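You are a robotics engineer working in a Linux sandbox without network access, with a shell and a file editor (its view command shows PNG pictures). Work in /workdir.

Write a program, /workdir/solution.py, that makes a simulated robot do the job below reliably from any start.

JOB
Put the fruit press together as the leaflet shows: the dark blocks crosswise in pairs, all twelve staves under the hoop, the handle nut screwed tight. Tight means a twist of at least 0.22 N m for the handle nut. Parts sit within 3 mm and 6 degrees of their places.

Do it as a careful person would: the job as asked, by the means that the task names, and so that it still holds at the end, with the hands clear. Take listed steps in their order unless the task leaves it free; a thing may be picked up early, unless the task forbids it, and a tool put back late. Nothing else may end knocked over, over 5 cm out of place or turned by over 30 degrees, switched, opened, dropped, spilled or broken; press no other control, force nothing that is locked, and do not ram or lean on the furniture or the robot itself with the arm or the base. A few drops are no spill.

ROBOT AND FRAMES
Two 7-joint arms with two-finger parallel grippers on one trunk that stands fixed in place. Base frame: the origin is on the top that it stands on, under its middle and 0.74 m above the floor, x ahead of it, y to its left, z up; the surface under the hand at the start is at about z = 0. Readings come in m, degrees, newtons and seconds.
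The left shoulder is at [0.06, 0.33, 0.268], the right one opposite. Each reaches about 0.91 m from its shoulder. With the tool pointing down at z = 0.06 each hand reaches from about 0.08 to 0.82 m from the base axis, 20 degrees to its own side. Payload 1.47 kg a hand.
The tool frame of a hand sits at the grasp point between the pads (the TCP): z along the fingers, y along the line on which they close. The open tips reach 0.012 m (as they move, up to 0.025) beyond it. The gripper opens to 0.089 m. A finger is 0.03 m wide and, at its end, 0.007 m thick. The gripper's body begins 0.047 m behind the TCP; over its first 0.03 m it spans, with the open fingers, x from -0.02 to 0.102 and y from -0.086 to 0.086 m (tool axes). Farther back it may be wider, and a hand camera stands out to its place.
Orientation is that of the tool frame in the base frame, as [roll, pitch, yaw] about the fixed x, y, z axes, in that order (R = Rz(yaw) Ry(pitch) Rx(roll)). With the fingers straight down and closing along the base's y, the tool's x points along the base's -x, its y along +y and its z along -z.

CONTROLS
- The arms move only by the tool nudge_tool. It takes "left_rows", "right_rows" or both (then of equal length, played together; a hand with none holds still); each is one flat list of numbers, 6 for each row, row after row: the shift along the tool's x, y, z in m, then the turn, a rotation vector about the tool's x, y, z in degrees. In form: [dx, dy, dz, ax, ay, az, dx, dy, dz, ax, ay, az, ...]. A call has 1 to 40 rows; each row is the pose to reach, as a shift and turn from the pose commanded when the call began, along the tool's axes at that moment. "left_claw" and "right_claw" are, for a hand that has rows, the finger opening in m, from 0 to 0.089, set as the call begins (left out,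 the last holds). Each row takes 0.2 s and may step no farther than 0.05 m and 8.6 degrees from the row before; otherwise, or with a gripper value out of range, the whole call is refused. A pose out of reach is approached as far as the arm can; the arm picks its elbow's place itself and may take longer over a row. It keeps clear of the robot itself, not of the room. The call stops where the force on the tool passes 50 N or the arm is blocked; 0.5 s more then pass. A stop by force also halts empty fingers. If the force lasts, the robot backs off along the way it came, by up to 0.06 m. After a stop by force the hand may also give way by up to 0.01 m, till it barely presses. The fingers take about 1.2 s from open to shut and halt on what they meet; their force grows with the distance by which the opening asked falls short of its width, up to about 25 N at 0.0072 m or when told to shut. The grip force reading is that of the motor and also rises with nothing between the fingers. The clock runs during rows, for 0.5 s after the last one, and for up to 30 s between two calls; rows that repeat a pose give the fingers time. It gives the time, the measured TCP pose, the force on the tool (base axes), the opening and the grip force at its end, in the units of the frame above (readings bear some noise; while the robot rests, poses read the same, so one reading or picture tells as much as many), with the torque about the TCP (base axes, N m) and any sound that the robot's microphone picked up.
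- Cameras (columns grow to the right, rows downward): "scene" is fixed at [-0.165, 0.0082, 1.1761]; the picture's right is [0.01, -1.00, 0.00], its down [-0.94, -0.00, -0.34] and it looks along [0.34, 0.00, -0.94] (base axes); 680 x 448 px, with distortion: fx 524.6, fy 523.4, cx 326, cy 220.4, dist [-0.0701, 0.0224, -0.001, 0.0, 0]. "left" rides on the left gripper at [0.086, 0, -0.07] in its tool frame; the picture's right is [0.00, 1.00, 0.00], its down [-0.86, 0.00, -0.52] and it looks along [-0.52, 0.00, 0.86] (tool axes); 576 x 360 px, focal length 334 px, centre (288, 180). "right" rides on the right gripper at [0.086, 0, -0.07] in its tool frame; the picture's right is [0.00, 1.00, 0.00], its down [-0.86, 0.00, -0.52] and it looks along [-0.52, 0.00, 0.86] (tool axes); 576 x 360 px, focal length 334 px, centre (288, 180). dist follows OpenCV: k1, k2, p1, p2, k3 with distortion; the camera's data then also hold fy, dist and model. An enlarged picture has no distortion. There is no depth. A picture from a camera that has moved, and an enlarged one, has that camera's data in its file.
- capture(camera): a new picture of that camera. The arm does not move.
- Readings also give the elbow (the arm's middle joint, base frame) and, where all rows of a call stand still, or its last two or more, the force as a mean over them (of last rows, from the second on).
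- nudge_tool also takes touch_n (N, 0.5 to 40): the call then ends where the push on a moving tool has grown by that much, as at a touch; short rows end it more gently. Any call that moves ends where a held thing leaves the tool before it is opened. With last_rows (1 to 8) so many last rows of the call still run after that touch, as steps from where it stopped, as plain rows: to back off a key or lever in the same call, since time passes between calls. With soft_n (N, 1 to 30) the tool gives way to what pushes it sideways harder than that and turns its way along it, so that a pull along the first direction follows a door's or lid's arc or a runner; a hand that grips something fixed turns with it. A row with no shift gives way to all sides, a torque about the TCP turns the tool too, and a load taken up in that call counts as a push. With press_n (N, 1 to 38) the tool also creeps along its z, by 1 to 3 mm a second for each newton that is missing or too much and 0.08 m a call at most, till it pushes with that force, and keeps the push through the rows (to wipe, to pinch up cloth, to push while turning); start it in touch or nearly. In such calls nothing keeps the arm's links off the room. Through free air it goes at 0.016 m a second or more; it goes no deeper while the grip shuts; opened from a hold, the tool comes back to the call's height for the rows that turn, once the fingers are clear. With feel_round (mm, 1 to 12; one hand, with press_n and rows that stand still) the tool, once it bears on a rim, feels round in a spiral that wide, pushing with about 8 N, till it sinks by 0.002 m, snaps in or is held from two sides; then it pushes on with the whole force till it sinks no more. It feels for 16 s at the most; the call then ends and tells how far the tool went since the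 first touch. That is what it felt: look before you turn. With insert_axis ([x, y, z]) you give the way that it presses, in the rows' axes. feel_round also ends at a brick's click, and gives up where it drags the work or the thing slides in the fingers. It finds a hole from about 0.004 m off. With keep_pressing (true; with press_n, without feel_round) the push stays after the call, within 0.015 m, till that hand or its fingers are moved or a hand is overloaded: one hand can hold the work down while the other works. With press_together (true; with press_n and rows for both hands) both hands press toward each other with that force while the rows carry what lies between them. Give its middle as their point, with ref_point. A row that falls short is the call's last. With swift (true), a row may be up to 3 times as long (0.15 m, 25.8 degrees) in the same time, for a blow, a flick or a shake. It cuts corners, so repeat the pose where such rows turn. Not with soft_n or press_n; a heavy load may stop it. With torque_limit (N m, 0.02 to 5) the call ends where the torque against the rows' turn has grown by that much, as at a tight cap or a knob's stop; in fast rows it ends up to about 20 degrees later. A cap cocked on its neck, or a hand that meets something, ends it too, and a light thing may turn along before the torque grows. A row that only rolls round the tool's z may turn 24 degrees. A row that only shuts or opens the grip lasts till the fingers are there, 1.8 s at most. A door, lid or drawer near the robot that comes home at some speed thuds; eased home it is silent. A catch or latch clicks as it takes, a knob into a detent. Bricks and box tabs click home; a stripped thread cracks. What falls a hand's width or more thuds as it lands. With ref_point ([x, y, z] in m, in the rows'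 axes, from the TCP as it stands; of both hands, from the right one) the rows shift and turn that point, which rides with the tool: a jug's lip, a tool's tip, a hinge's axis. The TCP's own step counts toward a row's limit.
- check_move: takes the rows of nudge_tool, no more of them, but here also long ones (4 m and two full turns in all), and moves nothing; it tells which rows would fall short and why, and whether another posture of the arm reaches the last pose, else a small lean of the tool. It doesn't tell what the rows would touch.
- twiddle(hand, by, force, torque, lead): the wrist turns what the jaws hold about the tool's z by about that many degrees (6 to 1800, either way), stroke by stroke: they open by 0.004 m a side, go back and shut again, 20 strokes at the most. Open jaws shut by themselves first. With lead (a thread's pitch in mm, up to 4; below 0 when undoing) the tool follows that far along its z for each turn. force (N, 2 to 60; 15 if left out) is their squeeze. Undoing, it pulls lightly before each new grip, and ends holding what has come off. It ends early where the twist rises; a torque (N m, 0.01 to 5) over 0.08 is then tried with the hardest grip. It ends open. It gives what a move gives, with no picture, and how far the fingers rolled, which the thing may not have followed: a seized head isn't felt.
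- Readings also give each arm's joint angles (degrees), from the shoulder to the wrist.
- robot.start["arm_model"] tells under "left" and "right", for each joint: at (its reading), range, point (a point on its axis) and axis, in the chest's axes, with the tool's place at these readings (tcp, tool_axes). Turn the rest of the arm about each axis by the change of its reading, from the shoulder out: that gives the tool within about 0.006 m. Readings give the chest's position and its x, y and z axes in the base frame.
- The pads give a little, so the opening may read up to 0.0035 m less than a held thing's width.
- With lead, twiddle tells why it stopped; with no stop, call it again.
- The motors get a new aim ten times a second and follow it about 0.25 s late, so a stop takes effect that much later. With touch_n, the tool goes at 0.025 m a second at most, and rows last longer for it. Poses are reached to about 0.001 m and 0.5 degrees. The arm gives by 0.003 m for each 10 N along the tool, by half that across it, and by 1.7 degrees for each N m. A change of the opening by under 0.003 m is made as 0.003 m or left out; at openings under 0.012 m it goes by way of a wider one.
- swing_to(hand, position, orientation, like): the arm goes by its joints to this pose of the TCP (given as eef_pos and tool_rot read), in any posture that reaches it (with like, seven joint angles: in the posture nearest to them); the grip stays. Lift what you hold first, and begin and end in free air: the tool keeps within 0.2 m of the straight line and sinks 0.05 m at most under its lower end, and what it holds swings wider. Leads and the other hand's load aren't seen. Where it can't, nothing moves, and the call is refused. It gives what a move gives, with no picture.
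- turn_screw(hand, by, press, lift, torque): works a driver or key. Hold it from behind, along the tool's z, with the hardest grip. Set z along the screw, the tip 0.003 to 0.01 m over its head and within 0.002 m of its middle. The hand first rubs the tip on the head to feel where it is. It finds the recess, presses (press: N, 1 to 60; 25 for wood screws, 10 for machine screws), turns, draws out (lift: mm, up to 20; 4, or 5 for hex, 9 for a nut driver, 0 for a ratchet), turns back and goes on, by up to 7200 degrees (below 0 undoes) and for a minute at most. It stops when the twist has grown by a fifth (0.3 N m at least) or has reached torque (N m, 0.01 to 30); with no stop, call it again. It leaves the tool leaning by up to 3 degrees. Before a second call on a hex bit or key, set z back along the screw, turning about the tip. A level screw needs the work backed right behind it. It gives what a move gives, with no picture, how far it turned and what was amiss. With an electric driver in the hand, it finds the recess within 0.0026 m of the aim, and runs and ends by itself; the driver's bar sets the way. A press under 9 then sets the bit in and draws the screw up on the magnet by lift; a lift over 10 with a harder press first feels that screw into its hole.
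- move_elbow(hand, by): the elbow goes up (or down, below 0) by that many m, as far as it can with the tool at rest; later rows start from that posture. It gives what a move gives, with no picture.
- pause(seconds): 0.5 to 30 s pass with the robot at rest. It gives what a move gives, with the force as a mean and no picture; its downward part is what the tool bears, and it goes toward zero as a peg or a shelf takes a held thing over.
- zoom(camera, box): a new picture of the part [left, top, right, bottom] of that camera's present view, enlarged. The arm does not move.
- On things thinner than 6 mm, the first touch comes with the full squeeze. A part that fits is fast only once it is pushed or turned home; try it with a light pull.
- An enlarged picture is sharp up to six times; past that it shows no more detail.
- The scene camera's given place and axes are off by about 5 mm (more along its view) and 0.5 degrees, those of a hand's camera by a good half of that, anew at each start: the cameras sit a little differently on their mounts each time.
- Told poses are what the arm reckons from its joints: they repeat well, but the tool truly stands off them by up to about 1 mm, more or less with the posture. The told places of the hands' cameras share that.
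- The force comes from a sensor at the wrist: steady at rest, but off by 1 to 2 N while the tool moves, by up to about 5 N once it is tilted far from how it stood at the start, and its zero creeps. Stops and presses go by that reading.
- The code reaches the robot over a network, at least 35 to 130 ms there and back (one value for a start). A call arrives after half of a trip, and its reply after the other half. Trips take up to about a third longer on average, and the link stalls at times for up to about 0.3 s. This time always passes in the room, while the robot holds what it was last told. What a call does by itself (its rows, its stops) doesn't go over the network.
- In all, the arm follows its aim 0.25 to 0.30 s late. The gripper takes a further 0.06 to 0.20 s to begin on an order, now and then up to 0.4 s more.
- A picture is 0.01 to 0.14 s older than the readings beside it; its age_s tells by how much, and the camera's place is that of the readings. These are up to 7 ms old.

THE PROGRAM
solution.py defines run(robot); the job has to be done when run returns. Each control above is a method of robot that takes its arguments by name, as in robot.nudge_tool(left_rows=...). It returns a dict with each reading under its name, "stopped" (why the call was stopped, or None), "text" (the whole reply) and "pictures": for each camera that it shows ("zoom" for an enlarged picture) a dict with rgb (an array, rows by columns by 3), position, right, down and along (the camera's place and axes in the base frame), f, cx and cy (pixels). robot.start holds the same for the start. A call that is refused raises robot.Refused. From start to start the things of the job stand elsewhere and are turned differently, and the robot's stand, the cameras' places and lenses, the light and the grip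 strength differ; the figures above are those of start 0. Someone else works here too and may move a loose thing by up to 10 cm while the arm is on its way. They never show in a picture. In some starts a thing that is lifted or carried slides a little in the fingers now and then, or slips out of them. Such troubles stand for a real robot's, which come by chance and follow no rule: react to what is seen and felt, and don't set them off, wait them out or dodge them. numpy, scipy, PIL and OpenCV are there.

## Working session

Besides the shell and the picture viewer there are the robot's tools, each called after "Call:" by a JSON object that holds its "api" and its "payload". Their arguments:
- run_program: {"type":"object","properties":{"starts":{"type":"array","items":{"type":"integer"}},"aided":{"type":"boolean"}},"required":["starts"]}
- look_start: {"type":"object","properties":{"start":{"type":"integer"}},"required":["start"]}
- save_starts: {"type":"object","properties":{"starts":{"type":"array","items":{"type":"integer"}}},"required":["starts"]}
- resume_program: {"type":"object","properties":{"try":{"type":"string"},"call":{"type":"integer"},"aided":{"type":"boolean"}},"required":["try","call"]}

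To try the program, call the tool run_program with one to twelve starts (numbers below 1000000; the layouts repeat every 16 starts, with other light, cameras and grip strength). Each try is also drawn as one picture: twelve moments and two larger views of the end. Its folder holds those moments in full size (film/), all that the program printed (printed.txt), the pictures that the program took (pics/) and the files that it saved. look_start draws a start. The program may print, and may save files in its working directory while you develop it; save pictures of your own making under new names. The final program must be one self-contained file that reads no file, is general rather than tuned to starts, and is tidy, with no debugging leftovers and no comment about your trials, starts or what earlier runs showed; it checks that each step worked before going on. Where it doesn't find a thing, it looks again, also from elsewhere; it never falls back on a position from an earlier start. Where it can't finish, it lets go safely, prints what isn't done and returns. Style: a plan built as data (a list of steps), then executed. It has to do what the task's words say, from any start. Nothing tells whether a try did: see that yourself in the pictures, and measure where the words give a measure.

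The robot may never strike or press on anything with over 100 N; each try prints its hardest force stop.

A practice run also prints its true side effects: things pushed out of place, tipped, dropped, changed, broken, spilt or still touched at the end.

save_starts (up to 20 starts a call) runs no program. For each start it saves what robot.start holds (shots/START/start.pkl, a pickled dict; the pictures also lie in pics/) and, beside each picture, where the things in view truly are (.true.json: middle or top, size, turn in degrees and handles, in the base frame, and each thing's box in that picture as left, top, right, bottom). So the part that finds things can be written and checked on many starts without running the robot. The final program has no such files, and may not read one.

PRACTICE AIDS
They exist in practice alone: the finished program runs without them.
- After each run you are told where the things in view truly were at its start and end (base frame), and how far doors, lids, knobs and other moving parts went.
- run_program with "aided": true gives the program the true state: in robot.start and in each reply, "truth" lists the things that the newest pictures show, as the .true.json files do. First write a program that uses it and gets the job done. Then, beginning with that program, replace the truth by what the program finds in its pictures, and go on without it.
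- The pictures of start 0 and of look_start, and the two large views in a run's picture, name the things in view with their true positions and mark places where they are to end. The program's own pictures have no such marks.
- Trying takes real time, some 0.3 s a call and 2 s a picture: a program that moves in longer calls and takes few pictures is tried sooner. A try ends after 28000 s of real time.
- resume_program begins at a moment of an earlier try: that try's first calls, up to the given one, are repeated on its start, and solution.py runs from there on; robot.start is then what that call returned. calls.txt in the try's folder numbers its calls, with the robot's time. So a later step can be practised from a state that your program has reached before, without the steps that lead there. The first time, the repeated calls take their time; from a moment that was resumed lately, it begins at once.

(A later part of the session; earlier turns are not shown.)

```bash
cd /workdir; sed -n 1,260p src/70*
```

```text
# ---------------------------------------------------------------- handling the parts

Grip = namedtuple("Grip", "pose width approach release")
Choice = namedtuple("Choice", "cost hand thing grip source goal")
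IN_FINGERS = np.array((0.0004, 0.0003, 0.0006, 0.3, 0.5, 0.3))
PIVOTS = range(-12, 13, 4)
PAN_IN_PLACE = (0.002, 0.002, 0.0005, 0.15, 0.15, 0.5)
ON_SEAT = (0.002, 0.002, 0.0015, 0.5, 0.5, 2)
ON_SPINDLE = (0.001, 0.001, 0.002, 0.2, 0.2, 5)
TRIES_ASIDE = ((0, 0), (0, 0.0013), (0, -0.0013), (0.0011, 0), (-0.0011, 0))
OVER_PRESS = 0.17
OVER_TABLE = 0.12
ATTEMPTS = 12
STROKE = 160
TIGHT = 0.4


def grip(tips, width, approach, release, heading=0.0, lean=0.0, corner=0.0):
    """A grip in a part's frame, with the finger tips (or a point aside from their middle) at a place."""
    pose = shift(*tips) @ pointing_down(heading, lean) @ shift(corner, 0, -tip_reach(width))
    return Grip(pose, width, approach, release)


GRIPS = {
    DISC: [grip((0, 0, DISC_THICKNESS + 0.0015), 0.028, 0.05, 0.042, lean=lean, corner=0.016) for lean in (40, 47)],
    BLOCK: [grip((0, 0, 0.008), 0.074, WIDE_OPEN, WIDE_OPEN, lean=lean) for lean in (12, -12)]
    + [grip((x, 0, 0.003), 0.074, WIDE_OPEN, WIDE_OPEN, lean=lean, corner=0.016 * np.sign(lean))
       for lean, x in ((28, 0.007), (-30, -0.007), (45, 0))],
    COLLAR: [grip((0, 0, 0.0112), 0.030, 0.052, 0.044)]
    + [grip((x, 0, 0.0112), 0.030, 0.052, 0.044, lean=lean, corner=0.016) for lean, x in ((30, 0.001), (45, 0))],
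    STAVE: [grip((0, 0, STAVE_LENGTH - 0.026), 0.010, 0.03, 0.02, heading=90)],
    HOOP: [grip((0.069, 0, 0.004), 0.020, 0.042, 0.03, heading=heading) for heading in (90, -90)],
    NUT: [grip((0, 0, 0.012), 0.030, 0.046, 0.042, heading=90)]}
TURNING_GRIP = grip((0, 0, 0.018), 0.030, 0.046, 0.044, heading=90)
# The nut is set down on its rim, as the fingers reach below it, and tips upright when they leave.
NUT_ON_RIM = shift(0.0135) @ turn(y=14) @ shift(-0.0135)
# Grips that bring a part to a better spot or set it upright, each list with the pose in which they leave it.
SHIFTS = {
    BLOCK: [(np.eye(4), [
        *[grip((0, y, 0.004), 0.022, 0.044, 0.04, 90, lean, 0.016 * np.sign(lean))
          for y in (0, -0.02, 0.02) for lean in (0, 25, -30, 45, -15)],
        grip((0.0053, 0, 0.0167), 0.074, WIDE_OPEN, WIDE_OPEN, lean=55),
        grip((-0.0037, 0, 0.0183), 0.074, WIDE_OPEN, WIDE_OPEN, lean=-35)])],
    STAVE: [(np.eye(4), [
        *[grip((0.0035, 0, 0.075), 0.028, 0.048, 0.046, lean=lean, corner=0.016) for lean in (-45, -36)],
        grip((0.0035, 0, 0.075), 0.028, 0.048, 0.046, 180, 56, -0.016),
        grip((0, 0.010, 0.07), 0.010, 0.03, 0.03, 90, -45, 0.016)])],
    COLLAR: [(np.eye(4), [
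        grip((0, 0, 0.001), 0.058, 0.076, 0.074, lean=lean, corner=0.016 * np.sign(lean)) for lean in (45, -45)])],
    NUT: [(NUT_ON_RIM, [
        grip((0.0071, 0, 0.0174), 0.030, 0.046, 0.044, lean=-45, corner=0.016),
        grip((0.0071, 0, 0.0129), 0.030, 0.046, 0.044, lean=-36, corner=0.016),
        grip((0.0065, 0, 0.0210), 0.030, 0.046, 0.044, 180, 54, -0.016)]),
        (RESTS[NUT][0], [
            *[grip((0.012, 0, 0.021), 0.030, 0.046, 0.044, heading, lean, corner) for heading, lean, corner in (
                (0, -90, 0.013), (180, 90, -0.013), (0, -115, 0), (180, 115, 0))],
            *[hold._replace(pose=shift(z=HUB_HEIGHT / 2) @ turn(y=-90) @ hold.pose) for hold in (
                grip((0, 0, -0.011), HUB_HEIGHT, 0.062, 0.06, heading, lean, 0.016 * np.sign(lean))
                for heading in (90, -90) for lean in (0, 30, -30))]])]}

# Where else a part can be pinched after a fall: a point in its frame, the axis across it and its width along that axis.
PINCHES = {
    BLOCK: [((0, y, BLOCK_HEIGHT / 2), axis, width) for y in (0, -0.025, 0.025)
            for axis, width in ((0, 0.022), (2, BLOCK_HEIGHT))] + [((0, 0, BLOCK_HEIGHT / 2), 1, 0.074)],
    STAVE: [((0, 0, z), axis, width) for z in (0.05, 0.03, 0.07, 0.012, 0.088) for axis, width in ((1, 0.028), (0, 0.010))],
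    COLLAR: [((0, 0, z), axis, width) for z, width in ((0.005, 0.058), (0.015, 0.030)) for axis in (0, 1)],
    NUT: [((0, 0, z), axis, 0.030) for z in (0.02, 0.01) for axis in (1, 0)] + [((0.009, 0, HUB_HEIGHT / 2), 2, HUB_HEIGHT)]}


def pinching_grips(thing):
    """Grips from all sides at a part's pinches that leave the fingers clear of the rest of it; the fullest first."""
    onto_axis = (turn(z=90), np.eye(4), turn(x=90))
    for depth, aside, (point, axis, width), roll, flip in product(
            (0.009, 0.003), (0, -0.013, 0.013), PINCHES.get(thing.shape, ()), range(0, 360, 15), (0, 180)):
        pose = shift(*point) @ onto_axis[axis] @ turn(y=roll) @ turn(z=flip) @ shift(aside, 0, depth - tip_reach(width))
        if tilt_of(thing.pose @ pose) > 120:
            balls = gripper_balls(width + 0.002)
            if thing.gaps(carry(thing.pose @ pose, balls[:, :3]), balls[:, 3]).min() > 0:
                yield from (Grip(pose, width, width + play, width + play) for play in (0.015, 0.008))


def turned_about(spot, rest=np.eye(4)):
    return [spot @ turn(z=angle) @ rest for angle in range(0, 360, 45)]


def find_in_fingers(thing, view, others, pivots):
    """The pose of a held part. It counts as having sunk or pivoted only where its edges across the fingers show that."""
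    def fit(pose, freedom):
        return refit(Thing(thing.shape, pose), [view], freedom * IN_FINGERS, (0.002, 0.001, 0.0006), others, view.tool).pose

    def worth(pose):
        outline = view.outline(Thing(thing.shape, pose), others)
        weights = 0.03 + (outline.directions @ view.tool[:3, 1]) ** 2
        contrasts = view.nearest_edges(outline, 0.002 / view.pixel_size(thing.middle)).contrasts if len(weights) else []
        x, _, z, _, angle, _ = twist_of(inverse(view.tool) @ pose @ inverse(thing.pose) @ view.tool)
        doubt = 0.03 * np.sqrt(abs(angle) / 2) + 0.05 * np.sqrt(np.hypot(x, z) / 0.004)
        return weights @ contrasts / (weights.sum() + 1) - doubt

    depth = thing.skin[:, 2].max() - view.fingers.skin[:, 2].min()
    best = max((fit(raised(thing.pose, -sunk), 1) for sunk in np.arange(-0.003, max(depth, 0.003), 0.003)), key=worth)
    pivoted = [fit(raised(view.tool @ turn(y=angle) @ inverse(view.tool) @ best, -sunk), 3)
               for angle in pivots for sunk in (-0.003, 0, 0.003)]
    return max([best] + pivoted, key=worth)


class Worker:
    """Takes parts up and puts them in their places."""

    def __init__(self, robot):
        self.rig = Rig(robot)
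        self.room = Room(self.rig)
        self.choice = None
        self.setbacks = Counter()

    def approach(self, hand, start, pose, opening, spare=()):
        """The route by which the tool comes straight from start to a pose and rises again, if there is room for it."""
        rig, balls = self.rig, gripper_balls(opening)
        way = [pose + (start - pose) * part for part in (0, 0.25, 0.6, 1)] + [raised(pose, 0.03)]
        if tilt_of(pose) < 120 or any(rig.hand_gap(stop, opening, spare) < 0 for stop in way):
            return None
        route = rig.route(hand, [start, pose, raised(pose, 0.1)], self.room.parking[rig.other(hand)].posture)
        gap = min(thing.gaps(carry(pose, balls[:, :3]), balls[:, 3]).min() for thing in rig.things if thing not in spare)
        return route and route._replace(cost=route.cost + 30 * max(0, 0.015 - gap))

    def route_to_take(self, hand, thing, hold, source):
        pose = source @ hold.pose
        return self.approach(hand, pose @ shift(z=-0.09), pose, hold.approach, [thing])

    def route_to_put(self, hand, thing, hold, goal, over):
        pose = goal @ hold.pose
        return self.approach(hand, raised(pose, over - goal[2, 3]), pose, hold.release, [thing])

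    def choose(self, things, grips, goals, over):
        """The cheapest choice of hand, part, grip and goal, or None; the part comes down from the height over."""
        def best(options):
            return min(((route.cost + extra, *rest) for route, extra, *rest in options if route),
                       key=lambda option: option[0], default=None)

        choices = []
        for (rank, hold), hand in product(enumerate(grips), HANDS):
            extra = 0.1 * rank + 0.4 * (hand != self.room.at_work)
            if all(choice.cost > extra + 0.5 for choice in choices):
                start = best((self.route_to_take(hand, thing, hold, pose), self.setbacks[hand, thing, id(hold)], thing, pose)
                             for thing in things for pose in alike(thing.shape, thing.pose))
                end = start and best((self.route_to_put(hand, start[1], hold, goal, over), 0, goal) for goal in goals)
                if end:
                    choices.append(Choice(start[0] + end[0] + extra, hand, start[1], hold, start[2], end[1]))
        return min(choices, key=lambda choice: choice.cost, default=None)

    def examine(self, hand, thing):
        """Look at a thing from where the hand is and correct its pose."""
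        group = self.room.group_of(thing)
        whole = joined(group)
        view = self.rig.picture(hand, whole.middle, whole.shape.radius + 0.015)
        up, rolls = np.abs(whole.pose[2, :3]), thing.shape is NUT
        spread = np.r_[0.003 - 0.0027 * up, 0.3 + 2.7 * up + (0, 0, 5 * rolls)]
        match = best_fit(whole, [view], spread, FROM_NEAR, self.rig.in_sight(*group), whole.pose)
        note("examine", thing.shape.name, show(inverse(whole.pose) @ match.pose), np.round(match[1:], 2))
        if not confirmed(match, share=0.2, colour=0.4):
            raise Trouble(f"the {thing.shape.name} is not where it was")
        self.room.move_group(group, match.pose)

    def close_on(self, hand, thing, hold):
        width = self.rig.claw(hand, 0)
        if not -0.005 < width - hold.width < 0.003:
            raise Trouble(f"the fingers missed the {thing.shape.name}")
        return width

    def pick(self, choice):
        rig, hand, thing, hold = self.rig, choice.hand, choice.thing, choice.grip
        self.choice, thing.pose = choice, choice.source
        self.room.call_on(hand)
        if abs(rig.opening(hand) - hold.approach) > 0.004:
            rig.claw(hand, hold.approach)
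        rig.travel(self.route_to_take(hand, thing, hold, thing.pose))
        self.examine(hand, thing)
        pose = thing.pose @ hold.pose
        rig.glide(hand, pose @ shift(z=-0.045))
        rig.glide(hand, pose, step=0.005, touch_n=8)
        self.examine(hand, thing)
        width = self.close_on(hand, thing, hold)
        in_hand = inverse(rig.pose(hand)) @ thing.pose
        rig.load[hand] = Load(thing, shift(y=(inverse(hold.pose) - in_hand)[1, 3]) @ in_hand, width)
        rig.things.remove(thing)
        rig.glide(hand, raised(pose, 0.025), step=0.008)
        rig.glide(hand, raised(pose, 0.13))

    def look_at_load(self, hand):
        """See how the held part sits in the fingers. Against the press, a pivot of a plain piece of wood can't be told."""
        rig, load = self.rig, self.rig.load[hand]
        view, thing = rig.picture(hand), load.thing
        pivots = () if thing.shape in (STAVE, BLOCK) and self.room.in_pan(thing) else PIVOTS
        thing.pose = find_in_fingers(thing, view, rig.things, pivots)
        note("in hand", show(inverse(view.tool @ load.in_hand) @ thing.pose), np.round(judge(thing, [view], rig.things)[1:], 2), off(thing))
        rig.load[hand] = load._replace(in_hand=inverse(view.tool) @ thing.pose)
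        return view

    def pan_in(self, view, just_found=False):
        """The pan's pose as this view has it, or None if it doesn't show there. Under the hoop its spindle shows best."""
        room = self.room
        shape = SPINDLE if any(thing.shape is HOOP for thing in room.seated) else PAN
        least = 0.72 if shape is SPINDLE and not just_found else 0.48
        others = self.rig.in_sight(room.pan)
        match = refit(Thing(shape, room.pan.pose), [view], PAN_IN_PLACE, (0.003, 0.002, 0.001, 0.001), others)
        note("pan", show(inverse(room.pan.pose) @ match.pose), np.round(match[1:], 2))
        if match.edges < least or match.share < 0.05:
            return None
        room.move_pan(levelled(match.pose))
        return match.pose

    def aim(self, choice, seat):
        """From over the press, where the held part's seat is. The disc and the nut are held aside for that."""
        rig, room, hand, thing = self.rig, self.room, choice.hand, choice.thing
        for just_found in (False, True):
            room.call_on(hand)
            route = self.route_to_put(hand, thing, choice.grip, room.pan.pose @ seat, OVER_PRESS)
            rig.travel(route)
            if thing.shape in (DISC, NUT):
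                across = route.poses[0][:3, 1]
                rig.glide(hand, shift(*0.045 * np.cross(across, (0, 0, 1)) + 0.02 * across) @ route.poses[0])
            view = self.look_at_load(hand)
            if judge(thing, [view], rig.things).edges < 0.55:
                raise Trouble(f"the {thing.shape.name} has turned in the fingers")
            pan = self.pan_in(view, just_found)
            if pan is not None:
                return pan @ seat
            room.seek_press(hand)
        raise Trouble("the pan does not show")

    def lower(self, hand, goal, clear):
        """Let the held part down to a pose by touch, and tell whether it got there.

        Above the height clear it should meet nothing. Where it catches below that, it is lifted and tried a little aside.
        """
        def tool_at(height, aside=(0, 0)):
            return raised(goal @ shift(*aside), height - goal[2, 3]) @ inverse(rig.load[hand].in_hand)

        def short():
            return rig.load[hand].thing.pose[2, 3] - goal[2, 3]

        rig = self.rig
        if rig.slide(hand, tool_at(clear), step=0.005, touch_n=4):
            self.look_at_load(hand)
            if rig.slide(hand, tool_at(clear), step=0.003, touch_n=4):
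                return False
        for aside in TRIES_ASIDE:
            rig.settle(hand, tool_at(clear, aside))
            for step, push in ((0.004, 5), (0.002, 7), (0.002, 9))[:2 if any(aside) else 3]:
                rig.slide(hand, tool_at(goal[2, 3] - 0.005, aside), step=step, touch_n=push)
                note("lower", show(inverse(goal) @ rig.load[hand].thing.pose), rig.force(hand), aside)
                if short() > 0.003:
                    self.look_at_load(hand)
                if short() < 0.003:
                    return True
            if short() < 0.004:
                return True
        return False

    def let_go(self, hand, opening):
        rig, load = self.rig, self.rig.load[hand]
```

```bash
cd /workdir; sed -n 261,500p src/70*; cat src/80*
```

```text
        load.thing.pose, rig.load[hand] = rig.pose(hand) @ load.in_hand, None
        rig.things.append(load.thing)
        rig.claw(hand, opening)

    def rise(self, hand, height=0.17):
        """Go straight up till the whole gripper, with what it holds, is at least that high."""
        rig, load = self.rig, self.rig.load[hand]
        points = [carry(rig.pose(hand), gripper_balls(rig.opening(hand))[:, :3])]
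        points += [load.thing.skin] if load else []
        lowest = np.vstack(points)[:, 2].min()
        if lowest < height:
            rig.slide(hand, raised(rig.pose(hand), height - lowest))

    def set_down(self, choice):
        """Put the held part on the table. The nut is let down from its rim by drawing the fingers aside."""
        rig, hand, hold, goal = self.rig, choice.hand, choice.grip, choice.goal
        rig.travel(self.route_to_put(hand, choice.thing, hold, goal, OVER_TABLE))
        self.look_at_load(hand)
        self.lower(hand, goal, goal[2, 3] + 0.012)
        self.let_go(hand, hold.release)
        choice.thing.pose = goal
        if choice.thing.shape is NUT and 5 < tilt_of(goal) < 30:
            choice.thing.pose = levelled(goal)
            rig.slide(hand, shift(*levelled(goal)[:3, :3] @ (-0.016, 0, 0.002)) @ rig.pose(hand), step=0.002)
        rig.slide(hand, rig.pose(hand) @ shift(z=-0.04), step=0.01)
        self.rise(hand)

    def within_reach(self, thing, grips, pose):
        return any(self.route_to_take(hand, thing, hold, source)
                   for hold, source, hand in product(grips, alike(thing.shape, pose), HANDS))

    def leads_on(self, thing, pose):
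        """Whether a part that is left in a pose can be taken from there, for the press or to be set upright."""
        if tilt_of(pose) < 30:
            return self.within_reach(thing, GRIPS[thing.shape], levelled(pose))
        return any(self.within_reach(thing, grips, pose) for _, grips in SHIFTS.get(thing.shape, [])[:1])

    def ways_to_shift(self, things):
        """Parts, each with a pose to leave it in and grips for that: first the usual ones, then any that have room."""
        rig, shape = self.rig, things[0].shape
        for (rest, grips), thing in product(SHIFTS.get(shape, []) + [(np.eye(4), GRIPS[shape])], things):
            yield thing, rest, grips
        for thing in things:
            roomy = [hold for hold in pinching_grips(thing) if rig.hand_gap(thing.pose @ hold.pose, hold.approach, [thing]) > 0]
            for rest in (way for rest in RESTS.get(shape, ()) for way in alike(shape, rest, 90)):
                yield thing, rest, [hold for hold in roomy if tilt_of(rest @ hold.pose) > 120
                                    and rig.hand_gap(rest @ hold.pose, hold.release, rig.things) > 0][:16]

    def shift_part(self, things):
        """Bring one of the things to a free spot and, if that can be done, upright. Tell whether there was a way."""
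        for thing, rest, grips in self.ways_to_shift(things):
            for spot in self.room.free_spots(thing) if self.within_reach(thing, grips, thing.pose) else ():
                goals = [goal for goal in turned_about(spot, rest) if self.leads_on(thing, goal)]
                choice = self.choose([thing], grips, goals, OVER_TABLE)
                if choice:
                    note("== shift", thing.shape.name, choice.hand, round(choice.cost, 2), [hold is choice.grip for hold in grips].index(True), len(grips), show(choice.grip.pose), show(choice.goal))
                    self.pick(choice)
                    self.set_down(choice)
                    return True
        return False

    def insert(self, choice, seat, mouth):
        """Put the held part on its seat in the press; it first meets something at the height mouth."""
        rig, hand, thing = self.rig, choice.hand, choice.thing
        goal = self.aim(choice, seat)
        over = raised(goal, OVER_PRESS - 0.003 - goal[2, 3])
        rig.settle(hand, over @ inverse(rig.load[hand].in_hand))
        if apart(rig.load[hand].in_hand, inverse(choice.grip.pose))[1] > 6:
            self.look_at_load(hand)
            rig.settle(hand, over @ inverse(rig.load[hand].in_hand))
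        if not self.lower(hand, goal, mouth + 0.005):
            raise Trouble(f"the {thing.shape.name} does not go down to its seat")
        if thing.shape is HOOP:
            # It is held at one side, so the wrist gives way a little as the staves take its weight.
            rig.slide(hand, shift(*goal[:2, 3] - thing.pose[:2, 3]) @ rig.pose(hand), step=0.001)
            note("lower", show(inverse(goal) @ thing.pose), rig.force(hand), "trim")
        self.let_go(hand, choice.grip.release)
        thing.pose = self.room.pan.pose @ seat
        self.rise(hand)

    def check_seat(self, hand, thing, seat):
        """Make sure that a part lies on its seat, with a closer look if the first leaves a doubt."""
        rig, room = self.rig, self.room
        for closer in (False, True):
            view = room.look(hand, thing.middle, 0.26, elevations=(65, 80), radius=0.11) if closer else rig.picture(hand)
            pan = self.pan_in(view)
            goal = (room.pan.pose if pan is None else pan) @ seat
            match = refit(Thing(thing.shape, goal), [view], ON_SEAT, FROM_NEAR, rig.in_sight(thing))
            miss = twist_of(inverse(goal) @ match.pose)
            note("placed", show(pose_of(miss)), np.round(match[1:], 2), off(thing, goal))
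            shows = confirmed(match, share=0.15, colour=0.6)
            if shows and np.linalg.norm(miss[:3]) < 0.002 + 0.0004 * closer and np.linalg.norm(miss[3:]) < 4:
                thing.pose, room.seated[thing] = room.pan.pose @ seat, seat
                return
        thing.pose = match.pose if shows else thing.pose
        raise Trouble(f"the {thing.shape.name} is off its seat")

    def free_hand(self):
        """Put what the hand still holds on the table, and get the hand out from among the things."""
        rig, choice = self.rig, self.choice
        hand, thing = choice.hand, choice.thing
        if rig.load[hand]:
            self.rise(hand)
            goals = [choice.goal] if choice.goal[2, 3] < FLOOR / 2 + 0.005 else []
            goals += [goal for spot in self.room.free_spots(thing) for goal in turned_about(spot)]
            handy = (goal for goal in goals
                     if self.route_to_put(hand, thing, choice.grip, goal, OVER_TABLE) and self.leads_on(thing, goal))
            self.set_down(choice._replace(goal=next(handy, choice.source)))
        elif rig.opening(hand) < choice.grip.release - 0.004:
            rig.claw(hand, choice.grip.release)
        self.rise(hand)

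    def persist(self, work, *arguments):
        """Do a piece of work till it tells that it is done; after trouble, find the part again first."""
        lost, last = False, "it took too many moves"
        for _ in range(ATTEMPTS):
            try:
                if lost:
                    self.free_hand()
                    self.room.seek(self.choice.hand, self.choice.thing, [self.choice.source, self.choice.goal])
                    lost = False
                if work(*arguments):
                    return
            except Hopeless:
                raise
            except Trouble as trouble:
                note("TROUBLE", trouble)
                lost, last = self.choice is not None, trouble
                if lost:
                    self.setbacks[self.choice.hand, self.choice.thing, id(self.choice.grip)] += 0.4
        raise Trouble(last)

    def try_to_fit(self, shape, seats, mouth, count):
        """Seat one more part, or bring one nearer to that. Parts that lie askew or in the pan come first."""
        room, self.choice = self.room, None
        free = [seat for seat in seats if not room.on_seat(shape, seat)]
        goals = [room.pan.pose @ seat @ turn(z=angle) for seat in free
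                 for angle in range(0, 360, 30 if shape is NUT else shape.period or 30)]
        strays = [thing for thing in room.loose(shape) if room.in_pan(thing) or 8 < tilt_of(thing.pose) < 172]
        for things in filter(None, (strays, [thing for thing in room.loose(shape) if thing not in strays])):
            choice = self.choose(things, GRIPS[shape], goals, OVER_PRESS)
            if choice:
                note("==", shape.name, choice.hand, round(choice.cost, 2), [hold is choice.grip for hold in GRIPS[shape]].index(True))
                seat = inverse(room.pan.pose) @ choice.goal
                self.pick(choice)
                self.insert(choice, seat, mouth)
                self.check_seat(choice.hand, choice.thing, seat)
                return len(seats) - len(free) + 1 >= count
            if self.shift_part(things):
                return False
        raise Hopeless(f"no hand can get at the {shape.name}")

    def fit(self, shape, seats, mouth, count):
        """Put parts of a shape on the seats till so many of them are taken."""
        self.persist(self.try_to_fit, shape, seats, mouth, count)

    def look_at_nut(self, hand, nut):
        """Find how high the nut stands on the spindle and where its handle points, and give that height."""
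        rig, room = self.rig, self.room
        view = rig.picture(hand)
        match = max((refit(Thing(NUT, nut.pose @ turn(z=angle)), [view], ON_SPINDLE, FROM_NEAR, rig.in_sight(nut))
                     for angle in range(0, 180, 10)), key=merit)
        note("nut", show(inverse(nut.pose) @ match.pose), np.round(match[1:], 2), round(match.pose[2, 3], 4))
        if not confirmed(match, share=0.45, colour=0.4):
            raise Trouble("the nut does not show on the spindle")
        room.seated[nut] = shift(z=match.pose[2, 3]) @ turn(z=heading_of(match.pose) - heading_of(room.pan.pose))
        room.move_pan(shift(*match.pose[:2, 3]) @ turn(z=heading_of(room.pan.pose)))
        return match.pose[2, 3]

    def turn_nut(self, hand, nut, angle):
        """Grip the nut anew and turn it clockwise by an angle, or till it resists. Give the twist that it then bears."""
        def roll(angles, **options):
            rows = [(0.0, 0.0, 0.0, 0.0, 0.0, part) for part in angles]
            return rig.command("nudge_tool", **{hand + "_rows": np.ravel(rows).tolist()}, **options)

        rig, hold = self.rig, TURNING_GRIP
        starts = [pose @ hold.pose for pose in alike(NUT, nut.pose)]
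        route = cheapest(rig.route(hand, [raised(start, 0.055)] + [start @ turn(z=part) for part in spaced(0, angle, 45)])
                         for start in starts)
        rig.travel(route)
        rig.glide(hand, route.poses[1], step=0.005, touch_n=8)
        unloaded = rig.state[hand + "_torque"][2]
        self.close_on(hand, nut, hold)
        twist = 0.0
        if roll([*spaced(0, angle, 6), angle], press_n=4, torque_limit=TIGHT)["stopped"] and angle > 0:
            for _ in range(15):
                twist = roll([1, 2, 2, 2, 2])[hand + "_torque"][2] - unloaded
                note("twist", round(twist, 2))
                if twist > TIGHT:
                    break
        note("stroke", rig.force(hand), rig.posture(hand)[6])
        self.room.seated[nut] = shift(z=-THREAD_PITCH * angle / 360 * (twist == 0)) @ self.room.seated[nut]
        self.room.move_pan(self.room.pan.pose)
        rig.claw(hand, hold.release)
        rig.glide(hand, raised(rig.pose(hand), 0.055))
        return twist

    def try_to_tighten(self, height):
        """A nut that binds above that height is eased back before it is turned on."""
        hand, nut, twist = self.choice.hand, self.choice.thing, 0.0
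        for _ in range(20):
            if self.look_at_nut(hand, nut) < height + 0.004 and twist > TIGHT:
                print(f"The handle nut is down and bore a twist of {twist:.2f} N m.")
                return True
            twist = self.turn_nut(hand, nut, -STROKE if twist > TIGHT else STROKE)
        raise Trouble("the nut does not come tight")

    def tighten(self, height):
        """Screw the nut, which was just put on, down to a height."""
        self.persist(self.try_to_tighten, height)

    def take_stock(self):
        try:
            self.room.take_stock()
        except Trouble as trouble:
            print(f"Looking the table over once more: {trouble}.")
            self.room.take_stock()

    def stand_clear(self):
        for route in self.room.parking.values():
            self.rig.travel(route)

    def give_up(self):
        """Leave nothing in the fingers and the hands clear, as far as that can be done."""
        def lay_down():
            for hand, load in self.rig.load.items():
                if load:
                    self.rig.slide(hand, raised(self.rig.pose(hand), -self.rig.pose(hand)[2, 3]), touch_n=5)
                    self.let_go(hand, self.choice.grip.release)
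                    self.rise(hand)

        for remedy in (self.free_hand, lay_down, self.stand_clear)[0 if self.choice else 2:]:
            try:
                remedy()
            except Exception as trouble:
                print(f"While letting go: {trouble}.")


# ---------------------------------------------------------------- the job

Step = namedtuple("Step", "text action arguments")


def build_plan():
    """The steps in the leaflet's order. Seats are poses in the pan's frame, whose x points along the spout."""
    def fit(text, shape, seats, mouth):
        return [Step(text if len(seats) == 1 else f"{text} ({count} of {len(seats)})", Worker.fit, (shape, seats, mouth, count))
                for count in range(1, len(seats) + 1)]

    def pair(heading, height):
        return [turn(z=heading) @ shift(side * BLOCK_OFFSET, 0, height) for side in (-1, 1)]

    lower_pair = FLOOR + DISC_THICKNESS
    upper_pair = lower_pair + BLOCK_HEIGHT
    collar = upper_pair + BLOCK_HEIGHT
    slots = [turn(z=angle) @ shift(SLOT_RADIUS, 0, FLOOR) for angle in range(0, 360, 30)]
    stave_tops = FLOOR + STAVE_LENGTH
    return [
        Step("find the pan and the parts", Worker.take_stock, ()),
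        *fit("put the oak disc on the spindle", DISC, [shift(z=FLOOR)], SPINDLE_TOP),
        *fit("lay a dark block on the disc", BLOCK, pair(0, lower_pair), lower_pair + 0.01),
        *fit("lay a dark block crosswise on the first pair", BLOCK, pair(90, upper_pair), upper_pair + 0.01),
        *fit("put the red collar on the spindle", COLLAR, [shift(z=collar)], SPINDLE_TOP),
        *fit("stand a stave in its slot", STAVE, slots, RIB_TOP + 0.0015),
        *fit("put the hoop over the staves", HOOP, [shift(z=stave_tops - HOOP_DEPTH)], stave_tops + 0.002),
        *fit("set the handle nut on the spindle", NUT, [shift(z=THREAD_START)], SPINDLE_TOP),
        Step("screw the handle nut tight", Worker.tighten, (collar + COLLAR_HEIGHT,)),
        Step("take the hands clear", Worker.stand_clear, ())]


def run(robot):
    worker, plan = Worker(robot), build_plan()
    for index, step in enumerate(plan):
        note("STEP", index, step.text, checkpoint(worker, index))
        try:
            step.action(worker, *step.arguments)
        except Exception as trouble:
            note("TROUBLE", __import__("traceback").format_exc()[-900:])
            print(f"Could not {step.text}: {trouble}.")
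            worker.give_up()
            print("Not done: " + "; ".join(left.text for left in plan[index:]) + ".")
            return
    print("The press is put together.")
```

Call:
{"api": "run_program", "payload": {"starts": [1000,1001,1002,1003,1004,1005,1006,1007], "aided": false}}

```text
start 1000: the program ran to its end; ended at 1339 s after 757 calls; force stops 0; side effects: none; picture: runs/034_start1000/film.png
truly, at the start (base frame, m): press pan middle [0.368, 0.08, 0.068], turned -90.0 degrees; oak stave middle [0.466, 0.325, 0.056], turned -2.0 degrees; oak stave middle [0.465, 0.275, 0.056], turned -2.0 degrees; oak stave middle [0.464, 0.225, 0.056], turned -2.0 degrees; oak stave middle [0.522, 0.323, 0.056], turned -2.0 degrees; oak stave middle [0.521, 0.273, 0.056], turned -2.0 degrees; oak stave middle [0.52, 0.223, 0.056], turned -2.0 degrees; oak stave middle [0.438, -0.083, 0.056], turned 6.0 degrees; oak stave middle [0.443, -0.133, 0.056], turned 6.0 degrees; oak stave middle [0.448, -0.183, 0.056], turned 6.0 degrees; oak stave middle [0.493, -0.078, 0.056], turned 6.0 degrees; oak stave middle [0.498, -0.128, 0.056], turned 6.0 degrees; oak stave middle [0.503, -0.177, 0.056], turned 6.0 degrees; dark press block middle [0.457, 0.441, 0.013], turned 177.0 degrees; dark press block middle [0.104, 0.229, 0.013], turned 48.0 degrees; dark press block middle [0.601, 0.403, 0.013], turned 78.0 degrees
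truly, at the end (base frame, m): press pan middle [0.368, 0.08, 0.068], turned -90.0 degrees; oak stave middle [0.36, 0.147, 0.08], turned -91.0 degrees; oak stave middle [0.293, 0.08, 0.08], turned 0.0 degrees; oak stave middle [0.418, 0.047, 0.08], turned -30.0 degrees; oak stave middle [0.394, 0.022, 0.08], turned -60.0 degrees; oak stave middle [0.427, 0.08, 0.08], turned 0.0 degrees; oak stave middle [0.327, 0.138, 0.08], turned -60.0 degrees; oak stave middle [0.394, 0.137, 0.08], turned 60.0 degrees; oak stave middle [0.302, 0.114, 0.08], turned -30.0 degrees; oak stave middle [0.302, 0.047, 0.08], turned 30.0 degrees; oak stave middle [0.418, 0.113, 0.08], turned 30.0 degrees; dark press block middle [0.331, 0.079, 0.059], turned 90.0 degrees; dark press block middle [0.36, 0.108, 0.085], turned 180.0 degrees; dark press block middle [0.389, 0.079, 0.059], turned 90.0 degrees; dark press block middle [0.359, 0.052, 0.085], turned 0.0 degrees; oak pressing disc middle [0.36, 0.08, 0.045], turned -74.0 degrees
The handle nut is down and bore a twist of 0.47 N m.
The press is put together.

start 1001: the program ran to its end; ended at 1248 s after 695 calls; force stops 0; side effects: none; picture: runs/034_start1001/film.png
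truly, at the start (base frame, m): press pan middle [0.368, 0.13, 0.068], turned -90.0 degrees; oak stave middle [0.457, 0.375, 0.056], turned 0.0 degrees; oak stave middle [0.457, 0.325, 0.056], turned 0.0 degrees; oak stave middle [0.457, 0.275, 0.056], turned 0.0 degrees; oak stave middle [0.513, 0.375, 0.056], turned 0.0 degrees; oak stave middle [0.513, 0.325, 0.056], turned 0.0 degrees; oak stave middle [0.513, 0.275, 0.056], turned 0.0 degrees; oak stave middle [0.475, -0.021, 0.056], turned -10.0 degrees; oak stave middle [0.466, -0.07, 0.056], turned -10.0 degrees; oak stave middle [0.457, -0.119, 0.056], turned -10.0 degrees; oak stave middle [0.53, -0.031, 0.056], turned -10.0 degrees; oak stave middle [0.521, -0.08, 0.056], turned -10.0 degrees; oak stave middle [0.512, -0.129, 0.056], turned -10.0 degrees; dark press block middle [0.587, 0.416, 0.013], turned -124.0 degrees; dark press block middle [0.385, 0.452, 0.013], turned 103.0 degrees; dark press block middle [0.445, 0.541, 0.013], turned 12.0 degrees
truly, at the end (base frame, m): press pan middle [0.368, 0.13, 0.068], turned -90.0 degrees; oak stave middle [0.427, 0.13, 0.08], turned 0.0 degrees; oak stave middle [0.36, 0.063, 0.08], turned -90.0 degrees; oak stave middle [0.293, 0.13, 0.08], turned 0.0 degrees; oak stave middle [0.418, 0.097, 0.08], turned -30.0 degrees; oak stave middle [0.36, 0.197, 0.08], turned 90.0 degrees; oak stave middle [0.418, 0.163, 0.08], turned 30.0 degrees; oak stave middle [0.301, 0.163, 0.08], turned -30.0 degrees; oak stave middle [0.326, 0.072, 0.08], turned -120.0 degrees; oak stave middle [0.327, 0.189, 0.08], turned -60.0 degrees; oak stave middle [0.394, 0.188, 0.08], turned 60.0 degrees; dark press block middle [0.361, 0.159, 0.085], turned -180.0 degrees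; dark press block middle [0.331, 0.129, 0.059], turned -90.0 degrees; oak pressing disc middle [0.361, 0.131, 0.045], turned -140.0 degrees; basket hoop middle [0.359, 0.13, 0.125], turned -59.0 degrees; handle nut middle [0.36, 0.13, 0.14], turned -56.0 degrees
The handle nut is down and bore a twist of 0.45 N m.
The press is put together.

start 1002: the program ran to its end; ended at 1387 s after 767 calls; force stops 0; side effects: none; picture: runs/034_start1002/film.png
truly, at the start (base frame, m): press pan middle [0.368, -0.27, 0.068], turned -90.0 degrees; oak stave middle [0.469, -0.026, 0.056], turned 1.0 degrees; oak stave middle [0.47, -0.076, 0.056], turned 1.0 degrees; oak stave middle [0.471, -0.126, 0.056], turned 1.0 degrees; oak stave middle [0.525, -0.024, 0.056], turned 1.0 degrees; oak stave middle [0.526, -0.074, 0.056], turned 1.0 degrees; oak stave middle [0.527, -0.124, 0.056], turned 1.0 degrees; oak stave middle [0.353, -0.424, 0.056], turned 7.0 degrees; oak stave middle [0.358, -0.474, 0.056], turned 7.0 degrees; oak stave middle [0.364, -0.524, 0.056], turned 7.0 degrees; oak stave middle [0.408, -0.418, 0.056], turned 7.0 degrees; oak stave middle [0.414, -0.468, 0.056], turned 7.0 degrees; oak stave middle [0.42, -0.517, 0.056], turned 7.0 degrees; dark press block middle [0.404, 0.159, 0.013], turned -103.0 degrees; dark press block middle [0.394, -0.015, 0.013], turned 56.0 degrees; dark press block middle [0.14, 0.062, 0.013], turned 34.0 degrees
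truly, at the end (base frame, m): press pan middle [0.369, -0.27, 0.068], turned -90.0 degrees; oak stave middle [0.418, -0.303, 0.08], turned -30.0 degrees; oak stave middle [0.36, -0.203, 0.08], turned 90.0 degrees; oak stave middle [0.427, -0.27, 0.08], turned 0.0 degrees; oak stave middle [0.302, -0.303, 0.08], turned 30.0 degrees; oak stave middle [0.293, -0.27, 0.08], turned 0.0 degrees; oak stave middle [0.418, -0.237, 0.08], turned 30.0 degrees; oak stave middle [0.393, -0.329, 0.08], turned 120.0 degrees; oak stave middle [0.327, -0.328, 0.08], turned 60.0 degrees; oak stave middle [0.302, -0.237, 0.08], turned -30.0 degrees; oak stave middle [0.36, -0.337, 0.08], turned 90.0 degrees; oak stave middle [0.327, -0.212, 0.08], turned -60.0 degrees; dark press block middle [0.361, -0.299, 0.085], turned 0.0 degrees; dark press block middle [0.361, -0.241, 0.085], turned -180.0 degrees; dark press block middle [0.332, -0.27, 0.059], turned -90.0 degrees; oak pressing disc middle [0.36, -0.271, 0.045], turned 52.0 degrees
The handle nut is down and bore a twist of 0.50 N m.
The press is put together.

start 1003: the program ran to its end; ended at 1331 s after 742 calls; force stops 0; side effects: none; picture: runs/034_start1003/film.png
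truly, at the start (base frame, m): press pan middle [0.368, -0.07, 0.068], turned -90.0 degrees; oak stave middle [0.439, 0.187, 0.056], turned 1.0 degrees; oak stave middle [0.44, 0.137, 0.056], turned 1.0 degrees; oak stave middle [0.44, 0.087, 0.056], turned 1.0 degrees; oak stave middle [0.495, 0.188, 0.056], turned 1.0 degrees; oak stave middle [0.495, 0.138, 0.056], turned 1.0 degrees; oak stave middle [0.496, 0.088, 0.056], turned 1.0 degrees; oak stave middle [0.423, -0.219, 0.056], turned 1.0 degrees; oak stave middle [0.424, -0.269, 0.056], turned 1.0 degrees; oak stave middle [0.425, -0.319, 0.056], turned 1.0 degrees; oak stave middle [0.479, -0.218, 0.056], turned 1.0 degrees; oak stave middle [0.48, -0.268, 0.056], turned 1.0 degrees; oak stave middle [0.481, -0.318, 0.056], turned 1.0 degrees; dark press block middle [0.363, 0.332, 0.013], turned 2.0 degrees; dark press block middle [0.439, 0.271, 0.013], turned -88.0 degrees; dark press block middle [0.573, 0.214, 0.013], turned 30.0 degrees
truly, at the end (base frame, m): press pan middle [0.368, -0.07, 0.068], turned -90.0 degrees; oak stave middle [0.302, -0.036, 0.08], turned -30.0 degrees; oak stave middle [0.327, -0.012, 0.08], turned 120.0 degrees; oak stave middle [0.302, -0.104, 0.08], turned 30.0 degrees; oak stave middle [0.394, -0.128, 0.08], turned -60.0 degrees; oak stave middle [0.418, -0.104, 0.08], turned -30.0 degrees; oak stave middle [0.327, -0.128, 0.08], turned 59.0 degrees; oak stave middle [0.293, -0.07, 0.08], turned 0.0 degrees; oak stave middle [0.36, -0.003, 0.08], turned 90.0 degrees; oak stave middle [0.418, -0.037, 0.08], turned 30.0 degrees; oak stave middle [0.36, -0.137, 0.08], turned -90.0 degrees; oak stave middle [0.393, -0.012, 0.08], turned 60.0 degrees; oak stave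 middle [0.427, -0.07, 0.08], turned 0.0 degrees; dark press block middle [0.389, -0.071, 0.059], turned -90.0 degrees; dark press block middle [0.361, -0.04, 0.085], turned -180.0 degrees; dark press block middle [0.359, -0.097, 0.085], turned 179.0 degrees
The handle nut is down and bore a twist of 0.46 N m.
The press is put together.

start 1004: the program ran to its end; ended at 1315 s after 750 calls; force stops 0; side effects: none; picture: runs/034_start1004/film.png
truly, at the start (base frame, m): press pan middle [0.318, 0.08, 0.068], turned -90.0 degrees; oak stave middle [0.374, 0.338, 0.056], turned -5.0 degrees; oak stave middle [0.37, 0.289, 0.056], turned -5.0 degrees; oak stave middle [0.366, 0.239, 0.056], turned -5.0 degrees; oak stave middle [0.43, 0.334, 0.056], turned -5.0 degrees; oak stave middle [0.426, 0.284, 0.056], turned -5.0 degrees; oak stave middle [0.421, 0.234, 0.056], turned -5.0 degrees; oak stave middle [0.411, -0.087, 0.056], turned -4.0 degrees; oak stave middle [0.408, -0.137, 0.056], turned -4.0 degrees; oak stave middle [0.404, -0.187, 0.056], turned -4.0 degrees; oak stave middle [0.467, -0.091, 0.056], turned -4.0 degrees; oak stave middle [0.464, -0.141, 0.056], turned -4.0 degrees; oak stave middle [0.46, -0.191, 0.056], turned -4.0 degrees; dark press block middle [0.491, 0.429, 0.013], turned -124.0 degrees; dark press block middle [0.392, 0.446, 0.013], turned 79.0 degrees; dark press block middle [0.285, 0.556, 0.013], turned -136.0 degrees
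truly, at the end (base frame, m): press pan middle [0.318, 0.08, 0.068], turned -90.0 degrees; oak stave middle [0.344, 0.138, 0.08], turned 60.0 degrees; oak stave middle [0.252, 0.113, 0.08], turned -30.0 degrees; oak stave middle [0.368, 0.113, 0.08], turned 30.0 degrees; oak stave middle [0.252, 0.046, 0.08], turned 29.0 degrees; oak stave middle [0.243, 0.08, 0.08], turned 0.0 degrees; oak stave middle [0.368, 0.047, 0.08], turned -30.0 degrees; oak stave middle [0.377, 0.08, 0.08], turned 0.0 degrees; oak stave middle [0.31, 0.013, 0.08], turned -90.0 degrees; oak stave middle [0.277, 0.138, 0.08], turned 120.0 degrees; oak stave middle [0.311, 0.147, 0.08], turned 90.0 degrees; dark press block middle [0.311, 0.109, 0.085], turned 0.0 degrees; dark press block middle [0.282, 0.08, 0.059], turned 90.0 degrees; dark press block middle [0.311, 0.05, 0.085], turned 0.0 degrees; dark press block middle [0.339, 0.081, 0.059], turned 90.0 degrees; oak pressing disc middle [0.31, 0.079, 0.045], turned 8.0 degrees
The handle nut is down and bore a twist of 0.42 N m.
The press is put together.

start 1005: the program ran to its end; ended at 1385 s after 771 calls; force stops 0; side effects: none; picture: runs/034_start1005/film.png
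truly, at the start (base frame, m): press pan middle [0.318, 0.03, 0.068], turned -90.0 degrees; oak stave middle [0.391, 0.313, 0.056], turned -12.0 degrees; oak stave middle [0.381, 0.264, 0.056], turned -12.0 degrees; oak stave middle [0.371, 0.215, 0.056], turned -12.0 degrees; oak stave middle [0.446, 0.301, 0.056], turned -12.0 degrees; oak stave middle [0.436, 0.252, 0.056], turned -12.0 degrees; oak stave middle [0.426, 0.203, 0.056], turned -12.0 degrees; oak stave middle [0.418, -0.121, 0.056], turned -5.0 degrees; oak stave middle [0.413, -0.171, 0.056], turned -5.0 degrees; oak stave middle [0.409, -0.221, 0.056], turned -5.0 degrees; oak stave middle [0.473, -0.126, 0.056], turned -5.0 degrees; oak stave middle [0.469, -0.176, 0.056], turned -5.0 degrees; oak stave middle [0.465, -0.226, 0.056], turned -5.0 degrees; dark press block middle [0.506, 0.388, 0.013], turned 160.0 degrees; dark press block middle [0.052, 0.138, 0.013], turned -29.0 degrees; dark press block middle [0.291, 0.374, 0.013], turned 1.0 degrees
truly, at the end (base frame, m): press pan middle [0.318, 0.03, 0.068], turned -90.0 degrees; oak stave middle [0.252, 0.064, 0.08], turned -31.0 degrees; oak stave middle [0.343, -0.028, 0.08], turned -61.0 degrees; oak stave middle [0.377, 0.03, 0.08], turned 0.0 degrees; oak stave middle [0.368, -0.003, 0.08], turned -30.0 degrees; oak stave middle [0.31, -0.037, 0.08], turned -91.0 degrees; oak stave middle [0.243, 0.03, 0.08], turned -1.0 degrees; oak stave middle [0.31, 0.097, 0.08], turned 89.0 degrees; oak stave middle [0.343, 0.088, 0.08], turned -120.0 degrees; oak stave middle [0.252, -0.004, 0.08], turned 29.0 degrees; oak stave middle [0.276, 0.088, 0.08], turned -61.0 degrees; oak stave middle [0.368, 0.063, 0.08], turned 30.0 degrees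; oak stave middle [0.277, -0.028, 0.08], turned 60.0 degrees; dark press block middle [0.31, 0.059, 0.085], turned 180.0 degrees; dark press block middle [0.31, 0.001, 0.085], turned 0.0 degrees; dark press block middle [0.279, 0.03, 0.059], turned 90.0 degrees
The handle nut is down and bore a twist of 0.47 N m.
The press is put together.

start 1006: the program ran to its end; ended at 1252 s after 711 calls; force stops 0; side effects: none; picture: runs/034_start1006/film.png
truly, at the start (base frame, m): press pan middle [0.368, 0.03, 0.068], turned -90.0 degrees; oak stave middle [0.457, 0.275, 0.056], turned 0.0 degrees; oak stave middle [0.457, 0.225, 0.056], turned 0.0 degrees; oak stave middle [0.457, 0.175, 0.056], turned 0.0 degrees; oak stave middle [0.513, 0.275, 0.056], turned 0.0 degrees; oak stave middle [0.513, 0.225, 0.056], turned 0.0 degrees; oak stave middle [0.513, 0.175, 0.056], turned 0.0 degrees; oak stave middle [0.439, -0.15, 0.056], turned -1.0 degrees; oak stave middle [0.438, -0.2, 0.056], turned -1.0 degrees; oak stave middle [0.438, -0.25, 0.056], turned -1.0 degrees; oak stave middle [0.495, -0.151, 0.056], turned -1.0 degrees; oak stave middle [0.494, -0.201, 0.056], turned -1.0 degrees; oak stave middle [0.494, -0.251, 0.056], turned -1.0 degrees; dark press block middle [0.319, 0.372, 0.013], turned -137.0 degrees; dark press block middle [0.557, 0.39, 0.013], turned -56.0 degrees; dark press block middle [0.448, 0.383, 0.013], turned -21.0 degrees
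truly, at the end (base frame, m): press pan middle [0.369, 0.03, 0.068], turned -90.0 degrees; oak stave middle [0.302, 0.064, 0.08], turned -30.0 degrees; oak stave middle [0.327, 0.088, 0.08], turned 119.0 degrees; oak stave middle [0.419, 0.063, 0.08], turned 30.0 degrees; oak stave middle [0.394, -0.028, 0.08], turned -59.0 degrees; oak stave middle [0.419, -0.003, 0.08], turned -30.0 degrees; oak stave middle [0.394, 0.088, 0.08], turned 60.0 degrees; oak stave middle [0.294, 0.031, 0.08], turned 0.0 degrees; oak stave middle [0.36, 0.097, 0.08], turned 90.0 degrees; oak stave middle [0.303, -0.004, 0.08], turned 30.0 degrees; oak stave middle [0.427, 0.03, 0.08], turned 0.0 degrees; oak stave middle [0.326, -0.028, 0.08], turned 60.0 degrees; oak stave middle [0.36, -0.037, 0.08], turned 90.0 degrees; dark press block middle [0.36, 0.06, 0.085], turned 0.0 degrees; dark press block middle [0.388, 0.031, 0.059], turned -90.0 degrees; dark press block middle [0.331, 0.03, 0.059], turned -89.0 degrees
The handle nut is down and bore a twist of 0.41 N m.
The press is put together.

start 1007: the program ran to its end; ended at 1483 s after 831 calls; force stops 0; side effects: none; picture: runs/034_start1007/film.png
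truly, at the start (base frame, m): press pan middle [0.368, 0.03, 0.068], turned -90.0 degrees; oak stave middle [0.475, 0.318, 0.056], turned 0.0 degrees; oak stave middle [0.475, 0.268, 0.056], turned 0.0 degrees; oak stave middle [0.474, 0.218, 0.056], turned 0.0 degrees; oak stave middle [0.531, 0.318, 0.056], turned 0.0 degrees; oak stave middle [0.531, 0.268, 0.056], turned 0.0 degrees; oak stave middle [0.53, 0.218, 0.056], turned 0.0 degrees; oak stave middle [0.464, -0.122, 0.056], turned -7.0 degrees; oak stave middle [0.458, -0.172, 0.056], turned -7.0 degrees; oak stave middle [0.452, -0.221, 0.056], turned -7.0 degrees; oak stave middle [0.519, -0.128, 0.056], turned -7.0 degrees; oak stave middle [0.514, -0.178, 0.056], turned -7.0 degrees; oak stave middle [0.508, -0.228, 0.056], turned -7.0 degrees; dark press block middle [0.221, 0.286, 0.013], turned 39.0 degrees; dark press block middle [0.214, 0.424, 0.013], turned 106.0 degrees; dark press block middle [0.474, 0.441, 0.013], turned 119.0 degrees
truly, at the end (base frame, m): press pan middle [0.368, 0.03, 0.068], turned -90.0 degrees; oak stave middle [0.327, 0.088, 0.08], turned -60.0 degrees; oak stave middle [0.36, -0.037, 0.08], turned -90.0 degrees; oak stave middle [0.293, 0.03, 0.08], turned 0.0 degrees; oak stave middle [0.302, 0.064, 0.08], turned -30.0 degrees; oak stave middle [0.36, 0.097, 0.08], turned -90.0 degrees; oak stave middle [0.427, 0.03, 0.08], turned 0.0 degrees; oak stave middle [0.419, -0.003, 0.08], turned -30.0 degrees; oak stave middle [0.394, -0.027, 0.08], turned -60.0 degrees; oak stave middle [0.394, 0.088, 0.08], turned 60.0 degrees; oak stave middle [0.302, -0.003, 0.08], turned 30.0 degrees; oak stave middle [0.327, -0.028, 0.08], turned -120.0 degrees; oak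 stave middle [0.418, 0.064, 0.08], turned 30.0 degrees; dark press block middle [0.361, 0.001, 0.085], turned 0.0 degrees; dark press block middle [0.389, 0.03, 0.059], turned 90.0 degrees; dark press block middle [0.36, 0.058, 0.085], turned -179.0 degrees
The handle nut is down and bore a twist of 0.42 N m.
The press is put together.
```

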